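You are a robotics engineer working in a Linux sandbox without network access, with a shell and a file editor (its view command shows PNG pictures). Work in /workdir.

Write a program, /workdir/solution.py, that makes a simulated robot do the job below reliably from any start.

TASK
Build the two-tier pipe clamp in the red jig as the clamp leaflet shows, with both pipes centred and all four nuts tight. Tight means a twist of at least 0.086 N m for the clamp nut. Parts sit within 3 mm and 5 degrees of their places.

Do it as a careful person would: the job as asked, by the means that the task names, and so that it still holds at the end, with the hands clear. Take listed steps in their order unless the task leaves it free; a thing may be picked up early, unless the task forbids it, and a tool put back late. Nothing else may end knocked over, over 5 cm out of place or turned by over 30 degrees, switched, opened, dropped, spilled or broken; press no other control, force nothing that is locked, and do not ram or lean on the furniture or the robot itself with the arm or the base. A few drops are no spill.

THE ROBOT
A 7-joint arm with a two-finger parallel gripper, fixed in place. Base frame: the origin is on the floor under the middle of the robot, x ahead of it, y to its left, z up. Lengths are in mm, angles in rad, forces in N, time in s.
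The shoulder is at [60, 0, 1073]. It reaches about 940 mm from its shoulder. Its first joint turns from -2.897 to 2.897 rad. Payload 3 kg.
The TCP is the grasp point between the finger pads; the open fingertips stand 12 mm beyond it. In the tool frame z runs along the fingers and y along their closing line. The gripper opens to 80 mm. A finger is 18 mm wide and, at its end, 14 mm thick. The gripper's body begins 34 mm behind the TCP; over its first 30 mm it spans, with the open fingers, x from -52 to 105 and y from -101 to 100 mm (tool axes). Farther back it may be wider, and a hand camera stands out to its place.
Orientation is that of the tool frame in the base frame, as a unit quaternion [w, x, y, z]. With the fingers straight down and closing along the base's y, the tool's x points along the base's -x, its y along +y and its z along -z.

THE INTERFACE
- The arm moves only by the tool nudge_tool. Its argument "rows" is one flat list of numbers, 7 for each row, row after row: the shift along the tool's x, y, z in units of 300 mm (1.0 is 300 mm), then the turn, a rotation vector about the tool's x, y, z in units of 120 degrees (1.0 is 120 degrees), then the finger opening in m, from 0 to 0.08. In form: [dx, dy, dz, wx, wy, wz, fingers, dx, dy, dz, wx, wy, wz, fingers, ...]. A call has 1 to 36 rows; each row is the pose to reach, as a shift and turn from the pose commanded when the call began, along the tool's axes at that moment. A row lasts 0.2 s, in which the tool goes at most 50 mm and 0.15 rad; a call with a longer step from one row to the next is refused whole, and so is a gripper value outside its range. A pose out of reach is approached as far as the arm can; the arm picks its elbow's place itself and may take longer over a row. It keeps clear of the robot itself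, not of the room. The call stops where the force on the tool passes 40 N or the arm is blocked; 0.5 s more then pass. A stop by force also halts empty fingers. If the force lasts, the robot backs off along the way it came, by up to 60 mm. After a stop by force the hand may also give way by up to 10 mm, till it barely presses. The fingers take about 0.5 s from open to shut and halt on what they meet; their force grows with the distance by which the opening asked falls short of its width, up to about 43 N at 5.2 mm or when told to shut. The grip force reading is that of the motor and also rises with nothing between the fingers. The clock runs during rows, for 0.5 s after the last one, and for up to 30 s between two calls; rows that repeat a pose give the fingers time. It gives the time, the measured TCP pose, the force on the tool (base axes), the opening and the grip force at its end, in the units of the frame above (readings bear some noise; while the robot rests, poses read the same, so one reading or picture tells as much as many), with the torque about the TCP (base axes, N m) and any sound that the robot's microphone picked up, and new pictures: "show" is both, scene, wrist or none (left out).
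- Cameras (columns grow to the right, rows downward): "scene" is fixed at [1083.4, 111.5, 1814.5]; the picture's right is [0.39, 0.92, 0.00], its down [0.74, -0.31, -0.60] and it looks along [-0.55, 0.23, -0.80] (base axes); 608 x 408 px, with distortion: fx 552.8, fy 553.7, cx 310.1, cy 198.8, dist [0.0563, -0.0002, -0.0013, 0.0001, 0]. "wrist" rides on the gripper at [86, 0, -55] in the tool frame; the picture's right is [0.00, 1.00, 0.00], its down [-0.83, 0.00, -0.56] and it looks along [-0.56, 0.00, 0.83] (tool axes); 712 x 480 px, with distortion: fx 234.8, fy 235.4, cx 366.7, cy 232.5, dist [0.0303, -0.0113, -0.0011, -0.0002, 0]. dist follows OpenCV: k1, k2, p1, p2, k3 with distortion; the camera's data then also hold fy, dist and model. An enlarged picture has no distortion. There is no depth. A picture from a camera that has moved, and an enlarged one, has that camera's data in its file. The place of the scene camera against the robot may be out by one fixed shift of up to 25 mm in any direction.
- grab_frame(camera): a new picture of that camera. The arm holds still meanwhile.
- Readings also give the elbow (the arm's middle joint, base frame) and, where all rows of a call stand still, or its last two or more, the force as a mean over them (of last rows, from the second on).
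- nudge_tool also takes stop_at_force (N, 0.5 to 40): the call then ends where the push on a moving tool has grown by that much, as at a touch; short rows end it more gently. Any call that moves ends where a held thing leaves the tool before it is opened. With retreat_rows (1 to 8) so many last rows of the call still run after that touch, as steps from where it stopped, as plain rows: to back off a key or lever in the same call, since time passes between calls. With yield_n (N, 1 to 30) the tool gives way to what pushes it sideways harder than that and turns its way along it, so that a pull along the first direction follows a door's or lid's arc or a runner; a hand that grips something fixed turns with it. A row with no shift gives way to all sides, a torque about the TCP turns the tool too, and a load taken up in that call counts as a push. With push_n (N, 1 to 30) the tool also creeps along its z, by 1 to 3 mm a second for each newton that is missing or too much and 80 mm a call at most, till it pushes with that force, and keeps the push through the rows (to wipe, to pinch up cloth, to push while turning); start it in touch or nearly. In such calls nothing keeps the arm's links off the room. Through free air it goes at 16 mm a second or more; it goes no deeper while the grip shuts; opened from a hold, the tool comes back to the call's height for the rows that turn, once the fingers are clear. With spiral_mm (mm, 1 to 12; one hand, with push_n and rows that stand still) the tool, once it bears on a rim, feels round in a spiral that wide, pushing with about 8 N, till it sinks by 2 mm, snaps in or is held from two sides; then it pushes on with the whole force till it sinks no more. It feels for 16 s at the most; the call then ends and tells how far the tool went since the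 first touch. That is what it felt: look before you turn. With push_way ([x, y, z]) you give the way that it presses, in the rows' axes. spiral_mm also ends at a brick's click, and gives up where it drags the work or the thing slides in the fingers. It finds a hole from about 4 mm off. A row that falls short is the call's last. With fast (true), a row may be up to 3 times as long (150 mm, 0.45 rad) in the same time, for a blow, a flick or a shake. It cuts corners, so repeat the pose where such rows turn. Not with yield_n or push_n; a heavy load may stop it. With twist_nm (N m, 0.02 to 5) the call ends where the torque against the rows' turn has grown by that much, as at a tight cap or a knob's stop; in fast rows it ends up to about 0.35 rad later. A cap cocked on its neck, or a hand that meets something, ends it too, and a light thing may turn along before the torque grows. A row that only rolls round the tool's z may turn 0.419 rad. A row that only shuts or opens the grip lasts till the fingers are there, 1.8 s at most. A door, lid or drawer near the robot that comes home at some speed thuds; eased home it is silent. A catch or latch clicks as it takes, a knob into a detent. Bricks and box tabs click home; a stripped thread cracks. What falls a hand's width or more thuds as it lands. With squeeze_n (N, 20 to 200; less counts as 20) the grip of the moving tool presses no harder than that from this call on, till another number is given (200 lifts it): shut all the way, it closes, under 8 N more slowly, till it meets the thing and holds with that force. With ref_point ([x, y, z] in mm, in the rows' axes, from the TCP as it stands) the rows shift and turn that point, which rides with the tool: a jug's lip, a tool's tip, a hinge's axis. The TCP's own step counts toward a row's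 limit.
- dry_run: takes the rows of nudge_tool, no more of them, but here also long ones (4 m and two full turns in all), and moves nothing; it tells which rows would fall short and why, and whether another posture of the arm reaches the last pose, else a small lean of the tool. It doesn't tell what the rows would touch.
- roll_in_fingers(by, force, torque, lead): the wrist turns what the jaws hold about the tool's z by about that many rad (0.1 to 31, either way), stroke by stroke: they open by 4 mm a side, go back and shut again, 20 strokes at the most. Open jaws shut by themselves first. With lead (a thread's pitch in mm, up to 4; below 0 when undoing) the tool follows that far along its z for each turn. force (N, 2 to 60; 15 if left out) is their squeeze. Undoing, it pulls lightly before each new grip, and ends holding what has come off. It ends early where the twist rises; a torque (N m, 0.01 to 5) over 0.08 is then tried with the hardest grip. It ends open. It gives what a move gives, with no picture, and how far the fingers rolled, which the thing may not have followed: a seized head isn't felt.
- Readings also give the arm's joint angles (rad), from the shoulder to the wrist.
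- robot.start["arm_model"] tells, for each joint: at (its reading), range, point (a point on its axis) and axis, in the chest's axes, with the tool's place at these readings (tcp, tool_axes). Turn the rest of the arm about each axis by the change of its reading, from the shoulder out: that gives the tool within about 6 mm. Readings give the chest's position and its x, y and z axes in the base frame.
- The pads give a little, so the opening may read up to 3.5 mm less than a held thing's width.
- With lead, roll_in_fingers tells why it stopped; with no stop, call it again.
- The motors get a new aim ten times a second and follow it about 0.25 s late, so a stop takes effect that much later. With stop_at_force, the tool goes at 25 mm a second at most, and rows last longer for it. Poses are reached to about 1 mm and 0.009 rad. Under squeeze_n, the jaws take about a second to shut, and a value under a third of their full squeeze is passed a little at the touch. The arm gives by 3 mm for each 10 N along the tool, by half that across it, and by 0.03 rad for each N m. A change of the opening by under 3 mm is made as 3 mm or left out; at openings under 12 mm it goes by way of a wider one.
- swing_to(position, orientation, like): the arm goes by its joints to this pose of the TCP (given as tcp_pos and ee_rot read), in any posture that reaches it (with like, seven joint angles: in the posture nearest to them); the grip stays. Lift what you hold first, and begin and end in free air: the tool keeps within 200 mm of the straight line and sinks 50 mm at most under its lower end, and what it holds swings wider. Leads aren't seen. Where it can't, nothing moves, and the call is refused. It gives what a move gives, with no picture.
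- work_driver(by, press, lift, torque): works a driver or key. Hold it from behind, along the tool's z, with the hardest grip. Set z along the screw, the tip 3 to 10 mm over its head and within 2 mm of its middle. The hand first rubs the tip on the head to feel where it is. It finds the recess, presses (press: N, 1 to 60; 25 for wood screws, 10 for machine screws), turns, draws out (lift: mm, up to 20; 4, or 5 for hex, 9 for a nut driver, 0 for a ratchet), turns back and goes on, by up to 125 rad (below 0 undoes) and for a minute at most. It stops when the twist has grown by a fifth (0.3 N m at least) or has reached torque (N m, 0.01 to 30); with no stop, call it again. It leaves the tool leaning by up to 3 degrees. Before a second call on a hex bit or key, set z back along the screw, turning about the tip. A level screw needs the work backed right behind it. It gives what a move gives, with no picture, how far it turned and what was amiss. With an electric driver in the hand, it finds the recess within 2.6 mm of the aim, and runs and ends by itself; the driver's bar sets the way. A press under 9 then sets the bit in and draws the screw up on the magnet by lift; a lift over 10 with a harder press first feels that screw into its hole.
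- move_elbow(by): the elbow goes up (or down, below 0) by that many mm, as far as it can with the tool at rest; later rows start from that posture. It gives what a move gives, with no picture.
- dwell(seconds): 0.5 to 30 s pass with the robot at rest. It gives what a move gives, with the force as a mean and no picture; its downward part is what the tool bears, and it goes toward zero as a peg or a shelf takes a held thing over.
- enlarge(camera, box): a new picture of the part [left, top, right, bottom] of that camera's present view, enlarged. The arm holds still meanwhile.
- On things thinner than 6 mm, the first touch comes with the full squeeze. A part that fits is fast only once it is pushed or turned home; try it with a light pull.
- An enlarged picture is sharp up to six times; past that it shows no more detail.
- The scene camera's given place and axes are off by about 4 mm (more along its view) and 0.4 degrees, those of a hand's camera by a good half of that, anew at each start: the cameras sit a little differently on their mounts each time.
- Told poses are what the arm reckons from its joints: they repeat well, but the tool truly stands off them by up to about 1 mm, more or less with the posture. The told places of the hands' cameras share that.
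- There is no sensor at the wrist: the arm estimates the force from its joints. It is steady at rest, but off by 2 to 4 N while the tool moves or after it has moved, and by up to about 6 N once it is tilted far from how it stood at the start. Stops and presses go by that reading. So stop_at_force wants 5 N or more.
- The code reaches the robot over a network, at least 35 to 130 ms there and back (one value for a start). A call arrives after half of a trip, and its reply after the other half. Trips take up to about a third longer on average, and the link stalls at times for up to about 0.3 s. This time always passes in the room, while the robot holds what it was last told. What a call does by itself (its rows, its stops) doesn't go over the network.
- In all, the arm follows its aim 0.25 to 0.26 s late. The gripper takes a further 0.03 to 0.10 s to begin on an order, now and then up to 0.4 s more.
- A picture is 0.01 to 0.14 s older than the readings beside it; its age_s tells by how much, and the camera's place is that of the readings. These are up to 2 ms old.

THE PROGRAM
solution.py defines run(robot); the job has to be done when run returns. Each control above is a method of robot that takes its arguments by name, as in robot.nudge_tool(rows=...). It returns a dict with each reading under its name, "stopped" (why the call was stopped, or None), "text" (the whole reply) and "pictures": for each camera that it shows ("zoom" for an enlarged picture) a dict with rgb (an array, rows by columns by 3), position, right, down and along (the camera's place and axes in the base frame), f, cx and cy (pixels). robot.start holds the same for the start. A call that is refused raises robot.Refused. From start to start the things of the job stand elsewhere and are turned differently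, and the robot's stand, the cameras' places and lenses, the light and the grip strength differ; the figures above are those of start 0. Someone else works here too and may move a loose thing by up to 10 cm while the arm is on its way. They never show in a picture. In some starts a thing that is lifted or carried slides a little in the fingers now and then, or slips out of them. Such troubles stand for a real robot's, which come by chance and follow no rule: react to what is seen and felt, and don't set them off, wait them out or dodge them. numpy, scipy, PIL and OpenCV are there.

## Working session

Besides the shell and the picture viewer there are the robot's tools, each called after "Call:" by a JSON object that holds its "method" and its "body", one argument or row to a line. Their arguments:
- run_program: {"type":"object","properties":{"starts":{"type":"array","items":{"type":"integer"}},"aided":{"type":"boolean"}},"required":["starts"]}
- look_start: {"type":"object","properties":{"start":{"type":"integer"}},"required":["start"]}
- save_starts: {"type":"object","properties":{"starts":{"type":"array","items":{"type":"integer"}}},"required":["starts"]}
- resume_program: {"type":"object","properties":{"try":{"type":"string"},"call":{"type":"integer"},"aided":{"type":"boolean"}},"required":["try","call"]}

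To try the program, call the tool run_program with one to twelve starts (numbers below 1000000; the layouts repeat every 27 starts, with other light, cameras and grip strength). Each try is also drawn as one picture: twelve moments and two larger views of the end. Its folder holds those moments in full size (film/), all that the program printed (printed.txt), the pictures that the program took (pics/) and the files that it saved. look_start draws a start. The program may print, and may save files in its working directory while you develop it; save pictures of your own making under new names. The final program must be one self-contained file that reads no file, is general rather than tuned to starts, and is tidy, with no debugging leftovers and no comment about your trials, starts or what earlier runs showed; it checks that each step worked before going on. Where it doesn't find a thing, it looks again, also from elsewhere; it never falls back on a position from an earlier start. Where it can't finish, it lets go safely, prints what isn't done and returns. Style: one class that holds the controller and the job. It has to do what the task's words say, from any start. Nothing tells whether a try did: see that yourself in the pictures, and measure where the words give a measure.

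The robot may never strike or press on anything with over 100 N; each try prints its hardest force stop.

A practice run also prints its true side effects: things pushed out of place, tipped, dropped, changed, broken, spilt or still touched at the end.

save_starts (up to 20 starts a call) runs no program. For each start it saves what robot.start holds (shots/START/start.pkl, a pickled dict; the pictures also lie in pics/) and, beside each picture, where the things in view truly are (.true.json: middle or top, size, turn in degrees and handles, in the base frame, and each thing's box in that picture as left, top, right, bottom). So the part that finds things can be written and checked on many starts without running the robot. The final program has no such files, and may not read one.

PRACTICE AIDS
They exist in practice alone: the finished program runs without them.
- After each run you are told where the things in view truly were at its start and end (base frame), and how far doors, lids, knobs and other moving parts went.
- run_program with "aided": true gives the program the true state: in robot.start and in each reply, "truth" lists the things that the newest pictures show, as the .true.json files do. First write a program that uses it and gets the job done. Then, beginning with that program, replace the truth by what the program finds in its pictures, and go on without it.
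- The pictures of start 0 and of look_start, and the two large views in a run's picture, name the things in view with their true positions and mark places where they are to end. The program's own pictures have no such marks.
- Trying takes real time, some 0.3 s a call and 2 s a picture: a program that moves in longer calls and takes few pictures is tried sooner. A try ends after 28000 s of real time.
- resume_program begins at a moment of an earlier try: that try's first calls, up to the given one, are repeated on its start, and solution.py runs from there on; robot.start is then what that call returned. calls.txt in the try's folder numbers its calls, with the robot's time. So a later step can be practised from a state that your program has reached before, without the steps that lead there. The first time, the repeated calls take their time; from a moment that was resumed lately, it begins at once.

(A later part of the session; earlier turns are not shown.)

```bash
cd /workdir && cat src/a_geometry.py src/b_shapes.py
```

```text
"""Builds the two-tier pipe clamp in the red jig.

Every part is located by fitting its edges to enlarged pictures of the hand camera: where it lies, how it sits in
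the fingers, and where it has ended. Lengths are in mm and angles in rad; poses are 4 x 4 matrices.
"""
from functools import lru_cache
from itertools import count, product
from types import SimpleNamespace as Record

import cv2
import numpy as np
from scipy import ndimage
from scipy.spatial.transform import Rotation

X, Y, Z = np.eye(3)
CORNERS = np.array(list(product((1, -1), repeat=3)))


# ---------------------------------------------------------------- poses

def turn(vector):
    return cv2.Rodrigues(np.array(vector, float))[0]


def turn_vector(rotation):
    return Rotation.from_matrix(rotation).as_rotvec()


def pose(position=(0, 0, 0), rotation=np.eye(3)):
    result = np.eye(4)
    result[:3, :3], result[:3, 3] = rotation, position
    return result


def inverse(frame):
    return pose(-frame[:3, :3].T @ frame[:3, 3], frame[:3, :3].T)


def apply(frame, points):
    return np.asarray(points, float) @ frame[:3, :3].T + frame[:3, 3]


def local(frame, points):
    return (np.asarray(points, float) - frame[:3, 3]) @ frame[:3, :3]


def shifted(frame, shift):
    return pose(frame[:3, 3] + shift, frame[:3, :3])


def norm(vectors):
    return np.sqrt(np.sum(np.square(vectors), axis=-1))


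def unit(vectors):
    return vectors / np.maximum(norm(vectors), 1e-9)[..., None]


def wrap(angle, period=2 * np.pi):
    return (angle + period / 2) % period - period / 2


def yaw_of(frame):
    return np.arctan2(frame[1, 0] - frame[0, 1], frame[0, 0] + frame[1, 1])


def tilt_of(frame):
    return np.arccos(np.clip(frame[2, 2], -1, 1))


def apart(a, b):
    """Distance and angle between two poses."""
    return norm(a[:3, 3] - b[:3, 3]), np.arccos(np.clip((np.sum(a[:3, :3] * b[:3, :3]) - 1) / 2, -1, 1))


def swing(source, target):
    """The shortest rotation that takes one direction to another."""
    axis = np.cross(source, target)
    return turn(unit(axis) * np.arctan2(norm(axis), source @ target))


# ---------------------------------------------------------------- shapes of the parts, each about its middle

def box_distance(points, middle, half):
    excess = np.abs(points - middle) - half
    return norm(np.maximum(excess, 0)) + np.minimum(excess.max(axis=-1), 0)


def rod_distance(points, middle, radius, half, axis=2):
    offset = points - middle
    side, end = norm(np.delete(offset, axis, axis=-1)) - radius, np.abs(offset[..., axis]) - half
    return np.hypot(np.maximum(side, 0), np.maximum(end, 0)) + np.minimum(np.maximum(side, end), 0)


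def quarter(points):
    return np.concatenate([np.abs(points[..., :2]), points[..., 2:]], axis=-1)


def line(a, b, step=2.5):
    """Samples of an edge: each row holds a point and the edge's direction there."""
    a, b = np.array(a, float), np.array(b, float)
    samples = max(1, int(norm(b - a) / step))
    share = (np.arange(samples)[:, None] + 0.5) / samples
    return np.hstack([a + share * (b - a), np.tile(unit(b - a), (samples, 1))])


def arc(middle, radius, u=X, v=Y, span=2 * np.pi, samples=24):
    angle = (np.arange(samples)[:, None] + 0.5) / samples * span
    return np.hstack([middle + radius * (np.cos(angle) * u + np.sin(angle) * v), np.cos(angle) * v - np.sin(angle) * u])


def mirrored(edges):
    """Edges given for one quarter of a part, completed to the whole."""
    return np.vstack([edge * np.tile([x, y, 1], 2) for edge in edges for x, y in product((1, -1), repeat=2)])


def make_shape(name, colour, half, edges, distance, **more):
    """half: half sizes; distance: signed distance from the surface; rods: round lengths, seen by their outline;
    face: height of the edges that show best from above; period: the turn about z after which it looks the same;
    sided: whether it has an upper side; round: whether it looks the same however it is rolled about x;
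    grips: rows of point, closing line, width and cost."""
    shape = dict(rods=[], face=half[2], period=np.pi, sided=True, round=False, long=max(half) > 40, grips=[])
    return Record(name=name, colour=colour, half=np.array(half, float), edges=edges, distance=distance,
                  **{**shape, **more})


def bar_shape(name, colour, height, groove=0.0):
    """A half shell with its groove upward, or a flat plate."""
    top = height / 2
    edges = [line((14.85, 34.85, -top), (14.85, 34.85, top))]
    for z, start in ((top - 0.15, groove), (0.15 - top, 0)):
        edges += [line((0, 34.85, z), (15, 34.85, z)), line((14.85, start, z), (14.85, 35, z), 2.4),
                  arc((0, STUD_Y, z), 5.65, Y, X, np.pi, 12)]
    if groove:
        edges += [line((0, groove, top), (15, groove, top)), arc((15, 0, top), groove, Y, -Z, np.pi / 2, 7)]

    def distance(points):
        block = box_distance(points, 0, (15, 35, top))
        return np.maximum(block, groove - np.hypot(points[..., 1], points[..., 2] - top)) if groove else block

    grips = [(X * x, Y, 70, abs(x) / 10) for x in (0, 6, -6)]
    grips += [(Y * y - Z * groove / 3 * (y == 0), X, 30, 2 + abs(y) / 20) for y in (0, 14, -14, 24, -24)]
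    return make_shape(name, colour, (15, 35, top), mirrored(edges), distance, sided=groove > 0, grips=grips)


def nut_shape():
    edges = [arc(Z * side * z, radius) for side in (1, -1) for z, radius in ((4, 5.26), (3.3, 4.57))]
    flat = np.vstack([line((8.5, 4.9, -3.3), (8.5, 4.9, 3.3), 1.5)]
                     + [line(*((8.5, 4.9 * y, side * (4 - 0.7 * y * y)) for y in ends), 1.1)
                        for side in (1, -1) for ends in ((-1, -1 / 3), (-1 / 3, 1 / 3), (1 / 3, 1))])
    sixths = [turn(Z * k * np.pi / 3) for k in range(6)]
    edges += [np.hstack([flat[:, :3] @ sixth.T, flat[:, 3:] @ sixth.T]) for sixth in sixths]
    normals = np.array([sixth @ X for sixth in sixths[:3]])

    def distance(points):
        outside = np.maximum(np.abs(points @ normals.T).max(axis=-1) - 8.5, np.abs(points[..., 2]) - 4)
        return np.maximum(outside, np.clip(np.abs(points[..., 2]) + 1.26, 4.57, 5.26) - norm(points[..., :2]))

    grips = [(0 * X, sixth @ across, width, cost)
             for sixth in sixths[:3] for across, width, cost in ((X, 17, 0), (Y, 19, 3))]
    return make_shape("nut", "steel", (8.5, 9.8, 4), np.vstack(edges), distance,
                      period=np.pi / 3, sided=False, grips=grips)


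def stud_plate_shape():
    edges = [line(start, (65, 30, z), 4) for z in (-48, -43.4) for start in ((0, 30, z), (65, 0, z))]
    edges += [arc((STUD_X, STUD_Y, 48), 3.4), arc((STUD_X, STUD_Y, 46.4), 4.9)]
    rods = [((x, y, 27), (x, y, 45), 4.8) for x, y in STUDS]

    def distance(points):
        return np.minimum(box_distance(points, Z * -45.7, (65, 30, 2.3)),
                          rod_distance(quarter(points), (STUD_X, STUD_Y, -0.8), 5, 47.2))

    return make_shape("stud plate", "steel", (65, 30, 48), mirrored(edges), distance, rods=rods, face=-43.4,
                      grips=[(X * x - Z * 45.7, Y, 60, 0) for x in (10, -10)])


def pipe_shape(name, radius):
    """A pipe along x."""
    edges = [arc(X * end, r, Y, Z, samples=30) for end in (85, -85) for r in (radius, radius - 2.1)]
    grips = [(X * x, turn(X * roll) @ Y, 2 * radius, abs(x) / 20 + abs(roll))
             for x in (12, -12, 35, -35) for roll in (0, 0.3, -0.3, 0.6, -0.6)]
    return make_shape(name, "steel", (85, radius, radius), np.vstack(edges),
                      lambda points: rod_distance(points, 0, radius, 85, 0),
                      rods=[((-84, 0, 0), (84, 0, 0), radius)], face=0, sided=False, round=True, grips=grips)


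def jig_shape():
    edges = [line(*ends, 3) for z in (-10.5, -3.8) for ends in (((0, 43.6, z), (76, 43.6, z)),
                                                                ((77.7, 0, z), (77.7, 42, z)))]
    for x, y, z in ((65.7, 30.65, 6.8), (65.7, 30.65, 11), (71.9, 36, 11)):
        edges += [line((37, y, z), (x - 0.7, y, z)), line((x, 0, z), (x, y, z))]
    edges += [line((36.1, 0, 6.8), (36.1, 30, 6.8)), line((36.1, 31, 11), (36.1, 36, 11))]

    def distance(points):
        ends = np.maximum(box_distance(quarter(points), X * 54, (17.9, 36, 11)),
                          -box_distance(points, Z * 16.8, (65.7, 30.65, 10)))
        return np.minimum(ends, box_distance(points, Z * -7.15, (77.7, 43.6, 3.35)))

    return make_shape("jig", "red", (78, 44, 11), mirrored(edges), distance)


def block_shape(name, half):
    edges = [line(np.multiply(half, start), half, 6) for start in ((0, 1, 1), (1, 0, 1))]
    return make_shape(name, "wood", half, mirrored(edges), lambda points: box_distance(points, 0, half))


STUD_X, STUD_Y = 50.0, 22.5
STUDS = [(STUD_X, STUD_Y), (-STUD_X, -STUD_Y), (STUD_X, -STUD_Y), (-STUD_X, STUD_Y)]
BOARD = block_shape("board", (290, 160, 4.5))
JIG, STUD_PLATE, NUT = jig_shape(), stud_plate_shape(), nut_shape()
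GREEN, BLACK = bar_shape("green half shell", "green", 20, 12.9), bar_shape("black half shell", "black", 16, 9.45)
SPACER, COVER = bar_shape("gold spacer plate", "gold", 4), bar_shape("silver cover plate", "steel", 7)
THICK_PIPE, THIN_PIPE = pipe_shape("thick pipe", 12.5), pipe_shape("thin pipe", 9)
```

```bash
cd /workdir && cat src/c_vision.py
```

```text
# ---------------------------------------------------------------- pictures and the fitting of shapes to them

def make_view(picture, correction=np.eye(4)):
    """A picture with its camera; the correction turns the told pose of the camera into the measured one."""
    told = pose(picture["position"], Rotation.from_matrix(
        np.column_stack([picture[axis] for axis in ("right", "down", "along")])).as_matrix())
    rgb = np.ascontiguousarray(picture["rgb"], np.uint8)
    focal = np.array([picture["f"], picture.get("fy", picture["f"])])
    centre = np.array([picture["cx"], picture["cy"]]) - 0.5
    if picture.get("dist") is not None:
        matrix = np.array([[focal[0], 0, centre[0]], [0, focal[1], centre[1]], [0, 0, 1]])
        rgb = cv2.undistort(rgb, matrix, np.array(picture["dist"], float))
    tone = np.log(cv2.GaussianBlur(rgb.astype(np.float32), (0, 0), 0.9) + 40)
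    return Record(rgb=rgb, tone=tone, field=edge_field(tone), told=told, camera=told @ correction, focal=focal, centre=centre,
                  size=np.array(rgb.shape[1::-1]), light=np.percentile(rgb[::8, ::8].mean(axis=-1), 60), screens=[])


def project(view, points):
    seen = local(view.camera, points)
    return seen[..., :2] / np.maximum(seen[..., 2:], 1.0) * view.focal + view.centre


def rays(view, pixels):
    plane = (np.asarray(pixels, float) - view.centre) / view.focal
    return unit(np.concatenate([plane, np.ones_like(plane[..., :1])], axis=-1) @ view.camera[:3, :3].T)


def on_level(view, pixels, height):
    way, eye = rays(view, pixels), view.camera[:3, 3]
    return eye + way * (height - eye[2]) / np.minimum(way[..., 2:], -1e-3)


def in_picture(view, pixels, margin=3):
    return np.all((pixels >= margin) & (pixels < view.size - margin), axis=-1)


def pixels_per_mm(view, point):
    return view.focal[0] / max(local(view.camera, point)[2], 20.0)


def sample(image, pixels):
    return cv2.remap(image, pixels.astype(np.float32), None, cv2.INTER_LINEAR, borderMode=cv2.BORDER_REPLICATE)


def hidden(screen, points, eye):
    """Which of the points a thing hides from the eye."""
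    points = local(screen.frame, points)
    sight = local(screen.frame, eye) - points + 1e-9
    low, high = np.sort([(side * screen.shape.half - points) / sight for side in (1, -1)], axis=0)
    enter, leave = np.maximum(low.max(axis=1), 1 / norm(sight)), np.minimum(high.min(axis=1), 1)
    result = enter < leave
    if result.any():
        shares = np.linspace(enter[result], leave[result], 14)[1:-1, :, None]
        result[result] = screen.shape.distance(points[result] + shares * sight[result]).min(axis=0) < 0
    return result


def visible_edges(view, shape, frame):
    """The edge points of a shape that the camera can see: their places, pixels and normals in the picture."""
    eye = local(frame, view.camera[:3, 3])
    edges = [shape.edges]
    for a, b, radius in shape.rods:
        axis = unit(np.subtract(b, a))
        out = eye - a - (eye - a) @ axis * axis
        near = min(radius / max(norm(out), 1e-6), 1.0)
        for side in (1, -1):
            offset = radius * (near * unit(out) + side * np.sqrt(1 - near ** 2) * np.cross(axis, unit(out)))
            edges.append(line(a + offset, b + offset))
    edges = np.vstack(edges)
    steps = np.array([0.7, 1.5, 3, 5, 8, 12, 18, 26, 36])[:, None, None]
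    edges = edges[shape.distance(edges[:, :3] + steps * unit(eye - edges[:, :3])).min(axis=0) > -0.05]
    points, ways = apply(frame, edges[:, :3]), edges[:, 3:] @ frame[:3, :3].T
    pixels = project(view, points)
    keep = in_picture(view, pixels)
    for screen in view.screens:
        keep[keep] = ~hidden(screen, points[keep], view.camera[:3, 3])
    along = unit(project(view, points + 0.1 * ways) - pixels)
    return points[keep], pixels[keep], along[keep, ::-1] * (1, -1)


def find_edges(view, pixels, normals, reach):
    """For each pixel, the offset along its normal to the likeliest edge in the picture, and how sure that is."""
    span = int(np.ceil(reach)) + 6
    offsets = np.arange(-span, span + 1)
    across = pixels[:, None] + offsets[:, None] * normals[:, None]
    along = normals[:, None, ::-1] * (1, -1)
    profile = sum(sample(view.tone, across + k * along) for k in (-2, -1, 0, 1, 2)) / 5
    change = profile[:, 2:] - profile[:, :-2]
    grey = change.mean(axis=-1)
    slope = np.hypot(grey, norm(change - grey[..., None]))
    before, middle, after = slope[:, 4:-6], slope[:, 5:-5], slope[:, 6:-4]
    shading = np.minimum(slope[:, :-10], slope[:, 10:])
    crisp = np.maximum(middle - shading, 0) ** 2 / (middle + 1e-6) * ((middle >= before) & (middle > after))
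    sure = crisp ** 2 / (crisp ** 2 + 0.018 ** 2)
    merit = sure * crisp ** 0.25 * np.exp(-0.5 * (offsets[6:-6] / (0.8 * reach)) ** 2)
    best = np.arange(len(pixels)), merit.argmax(axis=1)
    bend = np.minimum(before[best] - 2 * middle[best] + after[best], -1e-9)
    return offsets[6:-6][best[1]] + np.clip(0.5 * (before[best] - after[best]) / bend, -0.5, 0.5), sure[best]


def robust_step(jacobian, offset, sure, reach, stiffness, pull):
    """Least squares that disregards stray edges; the stiffness holds the step toward the pull."""
    step = np.zeros(jacobian.shape[1])
    for share in (1.0, 0.6, 0.4, 0.3, 0.3):
        weight = sure / (1 + ((offset - jacobian @ step) / max(share * reach, 1.0)) ** 2) ** 2
        weighted = jacobian.T * (weight / (reach / 2) ** 2)
        step = np.linalg.solve(weighted @ jacobian + stiffness, weighted @ offset + stiffness @ pull)
    return step


def nudged(frame, step):
    return pose(frame[:3, 3] + step[:3], turn(step[3:]) @ frame[:3, :3])


# How freely a fit may shift (mm) and turn (rad) a pose along and about x, y and z.
FREE = (10, 10, 10, 0.3, 0.3, 0.3)
LEVEL = (10, 10, 10, 0.0003, 0.0003, 0.3)
RESTING = (10, 10, 0.05, 0.0003, 0.0003, 0.3)
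STANDING = (10, 10, 1, 0.001, 0.001, 0.3)
GRIPPED = (10, 1, 10, 0.03, 0.3, 0.03)


def edge_field(tone):
    """The direction of the edge at each pixel, as a doubled angle; its length nears 1 at a clear edge."""
    dx, dy = (cv2.Sobel(tone, cv2.CV_32F, *order, scale=1 / 8) for order in ((1, 0), (0, 1)))
    xx, yy, xy = ((a * b).mean(axis=-1) for a, b in ((dx, dx), (dy, dy), (dx, dy)))
    shading = cv2.erode(cv2.blur(xx + yy, (3, 3)), np.ones((9, 9)))
    return np.dstack([xx - yy, 2 * xy]) / (xx + yy + 8 * shading + 0.013 ** 2)[..., None]


def agreement(field, normals):
    nx, ny = normals.T
    return np.maximum(field[..., 0] * (nx * nx - ny * ny) + field[..., 1] * 2 * nx * ny, 0)


def snap(view, shape, guess):
    """Of many small shifts of a pose across the view, the one in which both its sides and its ends lie on edges."""
    points, _, normals = visible_edges(view, shape, guess)
    if len(points) < 12:
        return guess
    shifts = np.linspace(-12, 12, 19) if shape.long else np.linspace(-8, 8, 33)
    grid = np.array(list(product(shifts, shifts, np.linspace(-0.08, 0.08, 9) if shape.long else [0])))
    steps = np.hstack([grid[:, :2] @ view.camera[:3, :2].T, grid[:, 2:] * Z])
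    moved = points + steps[:, None, :3] + np.cross(steps[:, None, 3:], points - guess[:3, 3])
    rarity = np.sum(normals @ np.linalg.inv(normals.T @ normals + np.eye(2)) * normals, axis=1)
    return nudged(guess, steps[np.argmax(agreement(sample(view.field, project(view, moved)), normals) @ rarity)])


def likeness(view, shape, frame):
    """The share of a shape's edges that the picture bears out, with much weight on its worst side."""
    _, pixels, normals = visible_edges(view, shape, frame)
    if len(pixels) < 12:
        return 0.0
    reach = max(2.0, 0.5 * pixels_per_mm(view, frame[:3, 3]))
    offset, sure = find_edges(view, pixels, normals, reach)
    found = unit(sample(view.field, (pixels + offset[:, None] * normals)[None])[0])
    match = sure * agreement(found, normals) ** 2 * np.exp(-0.5 * (offset / (0.6 * reach)) ** 2)
    outward = normals * np.sign(np.sum(normals * (pixels - pixels.mean(axis=0)), axis=1, keepdims=True))
    sides = np.maximum(outward[::4] @ outward.T, 0) ** 6
    worst = np.min((sides @ match + 2 * match.mean()) / (sides.sum(axis=1) + 2))
    return float(np.sqrt(worst * match.mean()))


def fit(view, shape, guess, slack=FREE, reaches=(3, 2, 1.2, 0.7, 0.4, 0.3)):
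    """The pose near the guess whose edges match the picture best, and its likeness."""
    frame, stiffness = guess, np.diag(1 / np.square(slack))
    for reach_mm in reaches:
        points, pixels, normals = visible_edges(view, shape, frame)
        if len(points) < 12:
            return guess, 0.0
        reach = np.clip(reach_mm * pixels_per_mm(view, frame[:3, 3]), 2.0, 40.0)
        offset, sure = find_edges(view, pixels, normals, reach)
        seen = local(view.camera, points)
        lateral = normals * view.focal / seen[:, 2:]
        slope = np.column_stack([lateral, -np.sum(lateral * seen[:, :2], axis=1) / seen[:, 2]]) @ view.camera[:3, :3].T
        jacobian = np.hstack([slope, np.cross(points - frame[:3, 3], slope)])
        pull = np.r_[guess[:3, 3] - frame[:3, 3], turn_vector(guess[:3, :3] @ frame[:3, :3].T)]
        frame = nudged(frame, robust_step(jacobian, offset, sure, reach, stiffness, pull))
    return frame, likeness(view, shape, frame)


def best_fit(view, shape, guesses, **options):
    return max((fit(view, shape, guess, **options) for guess in guesses), key=lambda found: found[1])
```

```bash
cd /workdir && cat src/d_search.py
```

```text
# ---------------------------------------------------------------- finding things in a picture

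def tints(rgb):
    """How reddish and how yellowish colours are, whatever their brightness."""
    tone = np.log(np.asarray(rgb, np.float32) + 8)
    return tone[..., :2] - tone[..., 1:]


def has_colour(rgb, colour):
    low, high = TINT_RANGES[colour]
    return np.all((tints(rgb) > low) & (tints(rgb) < high), axis=-1)


TINT_RANGES = {"red": ((0.33, -0.25), (2, 0.17)), "wood": ((0.06, 0.15), (0.42, 0.45)),
               "gold": ((-0.1, 0.42), (0.4, 1.5)), "green": ((-2, 0.1), (-0.2, 1.5)),
               "black": ((-0.2, -0.22), (0.12, 0.13)), "steel": ((-0.2, -0.22), (0.12, 0.13))}


def looks_like(view, shape, frame):
    """Whether the picture shows the part's colour there; a pipe must also shine, and a steel plate stand out."""
    cube = np.stack(np.meshgrid(*[np.linspace(-0.96, 0.96, 15)] * 3), axis=-1).reshape(-1, 3) * shape.half
    corner = np.r_[shape.half[:2] + 10, shape.face]
    ring = mirrored([line(corner * start, corner, 8) for start in ((0, 1, 1), (1, 0, 1))])[:, :3]
    body = cube[shape.distance(cube) < (-3 if shape.round else -0.8)]
    pixels = [project(view, apply(frame, points)) for points in (body, ring)]
    if min(in_picture(view, some).mean() for some in pixels) < 0.3:
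        return False
    inside, around = (sample(view.rgb, some[in_picture(view, some)][None])[0] + 1.0 for some in pixels)
    colour = np.median(inside, axis=0)
    shade = colour.mean() / view.light
    if shape.round:
        stands_out = np.divide(*np.percentile(inside.mean(axis=1), (92, 8))) > 1.12
    else:
        stands_out = shape is NUT or np.mean(norm(np.log(around / colour)) > 0.12) > 0.5
    neutral = {"black": shade < 0.95, "steel": shade > 0.6 and stands_out}
    return has_colour(colour, shape.colour) and neutral.get(shape.colour, True)


def level_grid(low, high, cell, height):
    x, y = np.meshgrid(*(np.arange(a, b, cell) for a, b in zip(low[:2], high[:2])))
    return np.stack([x, y, np.full_like(x, height, float)], axis=-1)


def rectangle(points):
    """The least level rectangle round some points: its pose, with x along its length, and its two sizes."""
    middle, sizes, degrees = cv2.minAreaRect(points[:, :2].astype(np.float32))
    yaw = np.radians(degrees) + (np.pi / 2 if sizes[0] < sizes[1] else 0)
    return pose((*middle, points[0, 2]), turn(Z * yaw)), max(sizes), min(sizes)


def red_patches(view):
    """Rough poses for the jig: red patches, those amid wood first, as far away as their size tells."""
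    smooth = cv2.GaussianBlur(view.rgb, (0, 0), 1.2)
    labels, _ = ndimage.label(ndimage.binary_opening(has_colour(smooth, "red")))
    found = []
    for label in np.flatnonzero(np.bincount(labels.ravel()) > 300)[1:]:
        patch = labels == label
        around = ndimage.binary_dilation(patch, iterations=int(np.sqrt(patch.sum()) / 5)) & ~patch
        wooden = has_colour(smooth[around], "wood").mean()
        eye = view.camera[:3, 3]
        frame, length, width = rectangle(on_level(view, np.argwhere(patch)[:, ::-1], eye[2] - 1000))
        if wooden > 0.3 and 0.4 < width / length < 0.85:
            scale = 2.02 * np.sqrt(JIG.half[0] * JIG.half[1] / (length * width))
            found.append((wooden, pose(eye + (frame[:3, 3] - eye) * scale, frame[:3, :3])))
    return [frame for _, frame in sorted(found, key=lambda patch: -patch[0])]


def board_around(view, jig):
    """The pose of the wooden board under the jig, and its likeness."""
    grid = level_grid(jig[:3, 3] - 450, jig[:3, 3] + 450, 2, jig[2, 3] - JIG.half[2])
    pixels = project(view, grid)
    wood = has_colour(sample(cv2.GaussianBlur(view.rgb, (0, 0), 1), pixels), "wood") & in_picture(view, pixels)
    labels, patches = ndimage.label(ndimage.binary_opening(wood, iterations=2))
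    if not patches:
        return jig, 0.0
    near = np.bincount(labels[norm(grid - jig[:3, 3]) < 150], minlength=patches + 1)
    near[0] = 0
    top = rectangle(grid[near[labels] >= 0.15 * near.max()])[0]
    guesses = [top @ pose((x, y, -BOARD.half[2])) for x, y in product((0, -25, 25), (0, -15, 15))]
    return best_fit(view, BOARD, guesses, slack=RESTING, reaches=(14, 9, 6, 4, 3))


def outline_matches(view, shape, ground, lie=np.eye(3), most=10):
    """The poses in which a shape that lies like this on the ground matches the picture's edges best."""
    flat, rise = lie[2, 2] > 0.99, np.abs(lie[2]) @ shape.half
    face = shape.face if flat else rise / 2
    above = Record(camera=pose(Z * 400, np.diag([1, -1, -1])), focal=1, centre=9, size=18, screens=[])
    points, _, normals = visible_edges(above, shape, pose(rotation=lie))
    on_face = np.abs(points[:, 2] - face) < 13
    points, angles = points[on_face], -np.arctan2(*normals[on_face].T[::-1])

    fine, coarse, height = 0.75, int(np.ceil(shape.half.max() / 25)), ground + rise + face
    seen, eye = on_level(view, CORNERS[::2, :2].clip(0) * view.size, height), view.camera[:3, 3]
    grid = level_grid(np.maximum(seen.min(axis=0), eye - 450), np.minimum(seen.max(axis=0), eye + 450), fine, height)
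    if min(grid.shape[:2]) < 20:
        return []
    pixels = project(view, grid)
    field = edge_field(sample(view.tone, pixels)) * in_picture(view, pixels)[..., None]
    field, grid = cv2.GaussianBlur(field, (0, 0), 0.5 * coarse)[::coarse, ::coarse], grid[::coarse, ::coarse]
    points = points / (fine * coarse)
    rim = int(norm(points[:, :2]).max()) + 2
    field = np.pad(field, ((rim, rim), (rim, rim), (0, 0)))

    period = shape.period if flat else 2 * np.pi
    yaws, scores = np.linspace(0, period, int(period * rim / 2.6) + 1, endpoint=False), []
    for yaw in yaws:
        stencil = np.zeros((2 * rim + 1, 2 * rim + 1, 2), np.float32)
        columns, rows, _ = np.rint(points @ turn(Z * yaw).T + rim).astype(int).T
        np.add.at(stencil, (rows, columns), np.column_stack([np.cos(2 * (angles + yaw)), np.sin(2 * (angles + yaw))]))
        scores.append(cv2.matchTemplate(field, stencil / len(points), cv2.TM_CCORR))
    best = np.max(scores, axis=0)
    peaks = np.argwhere((best == ndimage.maximum_filter(best, 15)) & (best > 0.22))
    matches = []
    for peak in sorted(map(tuple, peaks), key=lambda peak: -best[peak])[:most]:
        slant = np.eye(3) if flat or shape is not NUT else swing(Z, unit(eye - grid[peak]))
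        yaw = yaws[np.argmax([score[peak] for score in scores])]
        matches.append(pose(grid[peak] - Z * face, slant @ turn(Z * yaw) @ lie))
    return [snap(view, shape, match) for match in matches] if shape.long else matches


OVERTURNED, ON_SIDE, LEANING = turn(Y * np.pi), turn(Y * np.pi / 2), turn(Y * 0.9)
GOOD_FIT, FAIR_FIT, POOR_FIT = 0.68, 0.42, 0.28


def upright(shape, frame, up=Z):
    """Of the poses in which a part looks the same, the one whose z is nearest to up."""
    if shape.round:
        return frame @ pose(rotation=turn(X * np.arctan2(-up @ frame[:3, 1], up @ frame[:3, 2])))
    return frame if shape.sided or frame[:3, 2] @ up > 0 else frame @ pose(rotation=OVERTURNED)


def levelled(frame):
    """The nearest pose that has one of its axes plumb."""
    axis = frame[:3, np.abs(frame[2, :3]).argmax()]
    return pose(frame[:3, 3], swing(axis * np.sign(axis[2]), Z) @ frame[:3, :3])


def settle(view, shape, guess):
    """Fits a part from a rough guess: it may lie the other way up, higher or lower, or lean on something."""
    reaches = fit_reaches(shape)
    guess, sight = upright(shape, guess), unit(view.camera[:3, 3] - guess[:3, 3])
    other = OVERTURNED if shape is GREEN or shape is BLACK else turn(Z * np.pi / 6) if shape is NUT else None
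    lies = [guess, snap(view, shape, guess)]
    if other is not None:
        lies.append(snap(view, shape, guess @ pose(rotation=other)))
    starts = [levelled(shifted(lie, sight * rise)) for lie in lies[1:] for rise in (0, -9, 9)]
    if shape.long:
        starts = [snap(view, shape, start) for start in starts]
    level = best_fit(view, shape, starts + [levelled(guess)], slack=LEVEL, reaches=reaches)
    leaning = best_fit(view, shape, [level[0]] + lies, reaches=reaches)
    if 0.12 < leaning[1] and max(level[1], leaning[1]) < GOOD_FIT and not shape.long:
        leans = [turn(Z * (yaw_of(guess) + k * np.pi / 4)) @ X * (0.5 if shape is NUT else 0.3) for k in range(8)]
        starts = [pose(leaning[0][:3, 3], turn(lean) @ lie[:3, :3]) for lie in lies[1:] for lean in leans]
        leaning = fit(view, shape, best_fit(view, shape, starts + [leaning[0]], reaches=reaches)[0], reaches=reaches)
    level = best_fit(view, shape, [level[0], levelled(upright(shape, leaning[0]))], slack=LEVEL, reaches=reaches)
    lean = apart(upright(shape, leaning[0]), levelled(upright(shape, leaning[0])))[1]
    frame, match = leaning if leaning[1] > level[1] + (0.06 if lean * shape.half.max() > 2.8 else 0.25) else level
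    return upright(shape, frame), match


def fit_reaches(shape):
    return np.array((3, 2, 1.2, 0.7, 0.4)) * (0.6 if shape is NUT else 1)


def at_height(view, frame, height):
    """The pose at another height that the camera sees in the same direction."""
    return pose(on_level(view, project(view, frame[:3, 3]), height), frame[:3, :3])


CELL, MAP_HALF = 2.0, np.array((640, 440))


def clutter_heights(views, board, things):
    """A map about the board of how high unknown things may stand over the bench, going by their outlines.

    Bare ground is what is plain and joins the board. Whatever stands behind the board may rise like a propped sheet.
    """
    cells = level_grid(-MAP_HALF, MAP_HALF, CELL, -BOARD.half[2])
    outside = (np.abs(cells[..., :2]) - BOARD.half[:2]).max(axis=-1)
    seen, unknown = np.zeros((2, *outside.shape), bool)
    for view in views:
        busy = cv2.dilate((norm(cv2.GaussianBlur(view.field, (0, 0), 1.5)) > 0.45).astype(np.uint8), np.ones((5, 5)))
        for thing in things:
            outline = project(view, apply(thing.frame, CORNERS * (thing.shape.half + (8, 8, 0))))
            cv2.fillConvexPoly(busy, cv2.convexHull(outline.astype(np.int32)), 0)
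        pixels = project(view, apply(board, cells))
        shown = in_picture(view, pixels)
        plain = shown & ((sample(busy, pixels) == 0) | (outside < 12))
        labels, _ = ndimage.label(ndimage.binary_opening(plain, iterations=2))
        seen |= shown
        unknown |= shown & ~np.isin(labels, labels[(outside < 0) & (labels > 0)])
    unknown = ndimage.binary_opening((unknown | ~seen) & (outside > 0), iterations=3)
    depth = ndimage.distance_transform_edt(unknown) * CELL
    heights = np.minimum(8 + depth, np.where(cells[..., 1] < -BOARD.half[1], 10, 70)) * unknown
    behind = ndimage.binary_opening(unknown, iterations=8) & (cells[..., 1] > BOARD.half[1])
    sheet = ndimage.grey_closing(np.maximum.accumulate(ndimage.maximum_filter(behind, (9, 13))), (1, 90))
    return np.maximum(heights, np.minimum(2.2 * CELL * np.cumsum(sheet, axis=0), 280))
```

```bash
cd /workdir && cat src/e_hand.py
```

```text
# ---------------------------------------------------------------- the hand

DOWN = np.diag([-1.0, 1, -1])
WIDE_OPEN, RELEASE, STAND_OFF = 80.0, 10, 45.0
HAND_BODY = [((-21, -102, -76), (21, 102, -33)), ((-26, -102, -76), (26, 102, -48)),
             ((-32, -102, -112), (32, 102, -72)), ((-53, -17, -88), (-26, 17, -44)),
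             ((67, -23, -92), (119, 23, -41)), ((25, -8, -100), (80, 8, -61)), ((-56, -56, -190), (56, 56, -110))]
PALM = block_shape("palm", (22, 102, 22))


def hand_pose(position, heading, lean=(0, 0, 0)):
    return pose(position, turn(lean) @ turn(Z * heading) @ DOWN)


def box_surface(low, high, step):
    axes = [np.linspace(a, b, int((b - a) / step) + 2) for a, b in zip(low, high)]
    points = np.stack(np.meshgrid(*axes), axis=-1).reshape(-1, 3)
    return points[np.any((points == low) | (points == high), axis=1)]


@lru_cache(maxsize=None)
def hand_shape(opening):
    """The hand as points on its surface, to keep it clear, and its fingers as a solid that hides things."""
    inner = opening / 2
    finger = [((-6, inner, 9), (6, inner + 13, 12)), ((-9, inner, -6), (9, inner + 14, 9.5)),
              ((-10, inner + 8, -16), (10, inner + 21, -6)), ((-11, inner + 13, -34), (11, inner + 28, -16))]
    side = np.vstack([box_surface(*box, 3.5) for box in finger])

    def distance(points):
        return np.min([box_distance(quarter(points), np.add(a, b) / 2, np.subtract(b, a) / 2 + 1) for a, b in finger],
                      axis=0)

    return Record(half=np.array([12, inner + 29, 35]), distance=distance,
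                  points=np.vstack([side, side * (1, -1, 1)] + [box_surface(*box, 7) for box in HAND_BODY]))


def hand_screens(tool, opening):
    """The fingers and the palm, as far as they hide things from the hand camera."""
    return [thing_at(hand_shape(round(opening)), tool), thing_at(PALM, tool @ pose(Z * -54))]


def finger_marks():
    """The edges of the wide open fingers that face the hand camera."""
    ends = [((8.5, 49.5, -4.5), (8.5, 49.5, 9.5)), ((8.5, 54.35, -4.5), (8.5, 54.35, 9.5)),
            ((8.5, 42, 10), (8.5, 54, 10)), ((-8.5, 41.6, -5.4), (-8.5, 47.6, -5.4)),
            ((8, 48.05, -5.4), (-8, 48.05, -5.4))]
    edges = np.vstack([line(a, b, 0.6) for a, b in ends])
    return Record(edges=np.vstack([edges, edges * (1, -1, 1, 1, -1, 1)]), rods=[],
                  distance=lambda points: np.ones(points.shape[:-1]))


def thing_at(shape, frame, match=1.0):
    return Record(shape=shape, frame=frame, match=match)


def corners(shape, frame, margin=0.0):
    return apply(frame, CORNERS * (shape.half + margin))


def underside(shape, frame):
    return apply(frame, shape.edges[:, :3])[:, 2].min()


def gaps(points, things, enough=8.0):
    """How near the points come to each of the things, as far as that is less than enough."""
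    result = []
    for thing in things:
        extent = np.abs(thing.frame[:3, :3]) @ thing.shape.half + enough
        near = points[points[:, 2] < thing.frame[2, 3] + extent[2]]
        near = near[np.all(np.abs(near - thing.frame[:3, 3]) < extent, axis=1)]
        result.append(thing.shape.distance(local(thing.frame, near)).min() if len(near) else enough)
    return np.minimum(result, enough)


def grasps(shape, frame, up):
    """Ways to take a part: the tool's pose, the width held, the angle off the part's top and a cost."""
    for point, closing, width, cost in shape.grips:
        across = frame[:3, :3] @ closing
        if abs(across[2]) > 0.75:
            continue
        plumb = unit(across * across[2] - Z)
        ways = [turn(across * pitch) @ plumb for pitch in np.linspace(-0.8, 0.8, 9)]
        square = unit(np.cross(across, frame[:3, 0])) if shape.round else -frame[:3, :3] @ up
        square = -square if shape.round and square[2] > 0 else square
        for way, side, depth in product([square] + [way for way in ways if way @ square < 0.998], (1, -1),
                                        (4, 6, 8.5, 10.5, 11.5)):
            if way[2] < -0.6:
                askew, lean = np.arccos(np.clip([way @ square, -way[2]], -1, 1))
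                rotation = np.column_stack([np.cross(side * across, way), side * across, way])
                yield Record(tool=pose(apply(frame, point) - (plumb if square[2] > -0.6 else square) * depth, rotation), width=width, askew=askew,
                             cost=cost + 3 * askew + 2 * lean + abs(depth - 6) / 4 + (depth > 11))


# ---------------------------------------------------------------- the leaflet

def leaflet_steps():
    """The parts that go on the stud plate, in order, each with its place in the stud plate's frame."""
    steps, level = [], -43.0
    for shell, pipe, plate in ((GREEN, THICK_PIPE, SPACER), (BLACK, THIN_PIPE, COVER)):
        for shape, rotation in ((shell, np.eye(3)), (pipe, np.eye(3)), (shell, OVERTURNED), (plate, np.eye(3))):
            half = 0 if shape.round else shape.half[2]
            places = (0,) if shape.round else (STUD_X, -STUD_X)
            steps += [thing_at(shape, pose((x, 0, level + half), rotation)) for x in places]
            level += 2 * half
    return steps + [thing_at(NUT, pose((x, y, level + NUT.half[2]))) for x, y in STUDS]


def goes_on_studs(shape):
    return not shape.long


def entry_height(step):
    """How far above its place a part first meets the studs, the jig's rim or its grooves."""
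    return STUD_PLATE.half[2] - underside(step.shape, step.frame) if goes_on_studs(step.shape) else 12


STEPS = [thing_at(STUD_PLATE, np.eye(4))] + leaflet_steps()
KINDS = [STUD_PLATE, GREEN, BLACK, SPACER, COVER, THICK_PIPE, THIN_PIPE, NUT]
IN_JIG = pose(Z * 55)
# The blocks that some parts are laid out on or between: the offset along the part's x and the half sizes.
SUPPORTS = {SPACER.name: [(0, (6, 30, 8))], COVER.name: [(0, (6, 30, 8))],
            STUD_PLATE.name: [(x, (12, 28, 10)) for x in (45, -45)],
            **{pipe.name: [(x, (10, pipe.half[1] + 9, 8)) for x in (63, -63)] for pipe in (THICK_PIPE, THIN_PIPE)}}
THREAD_PITCH, NUT_TORQUE = 1.5, 0.18
```

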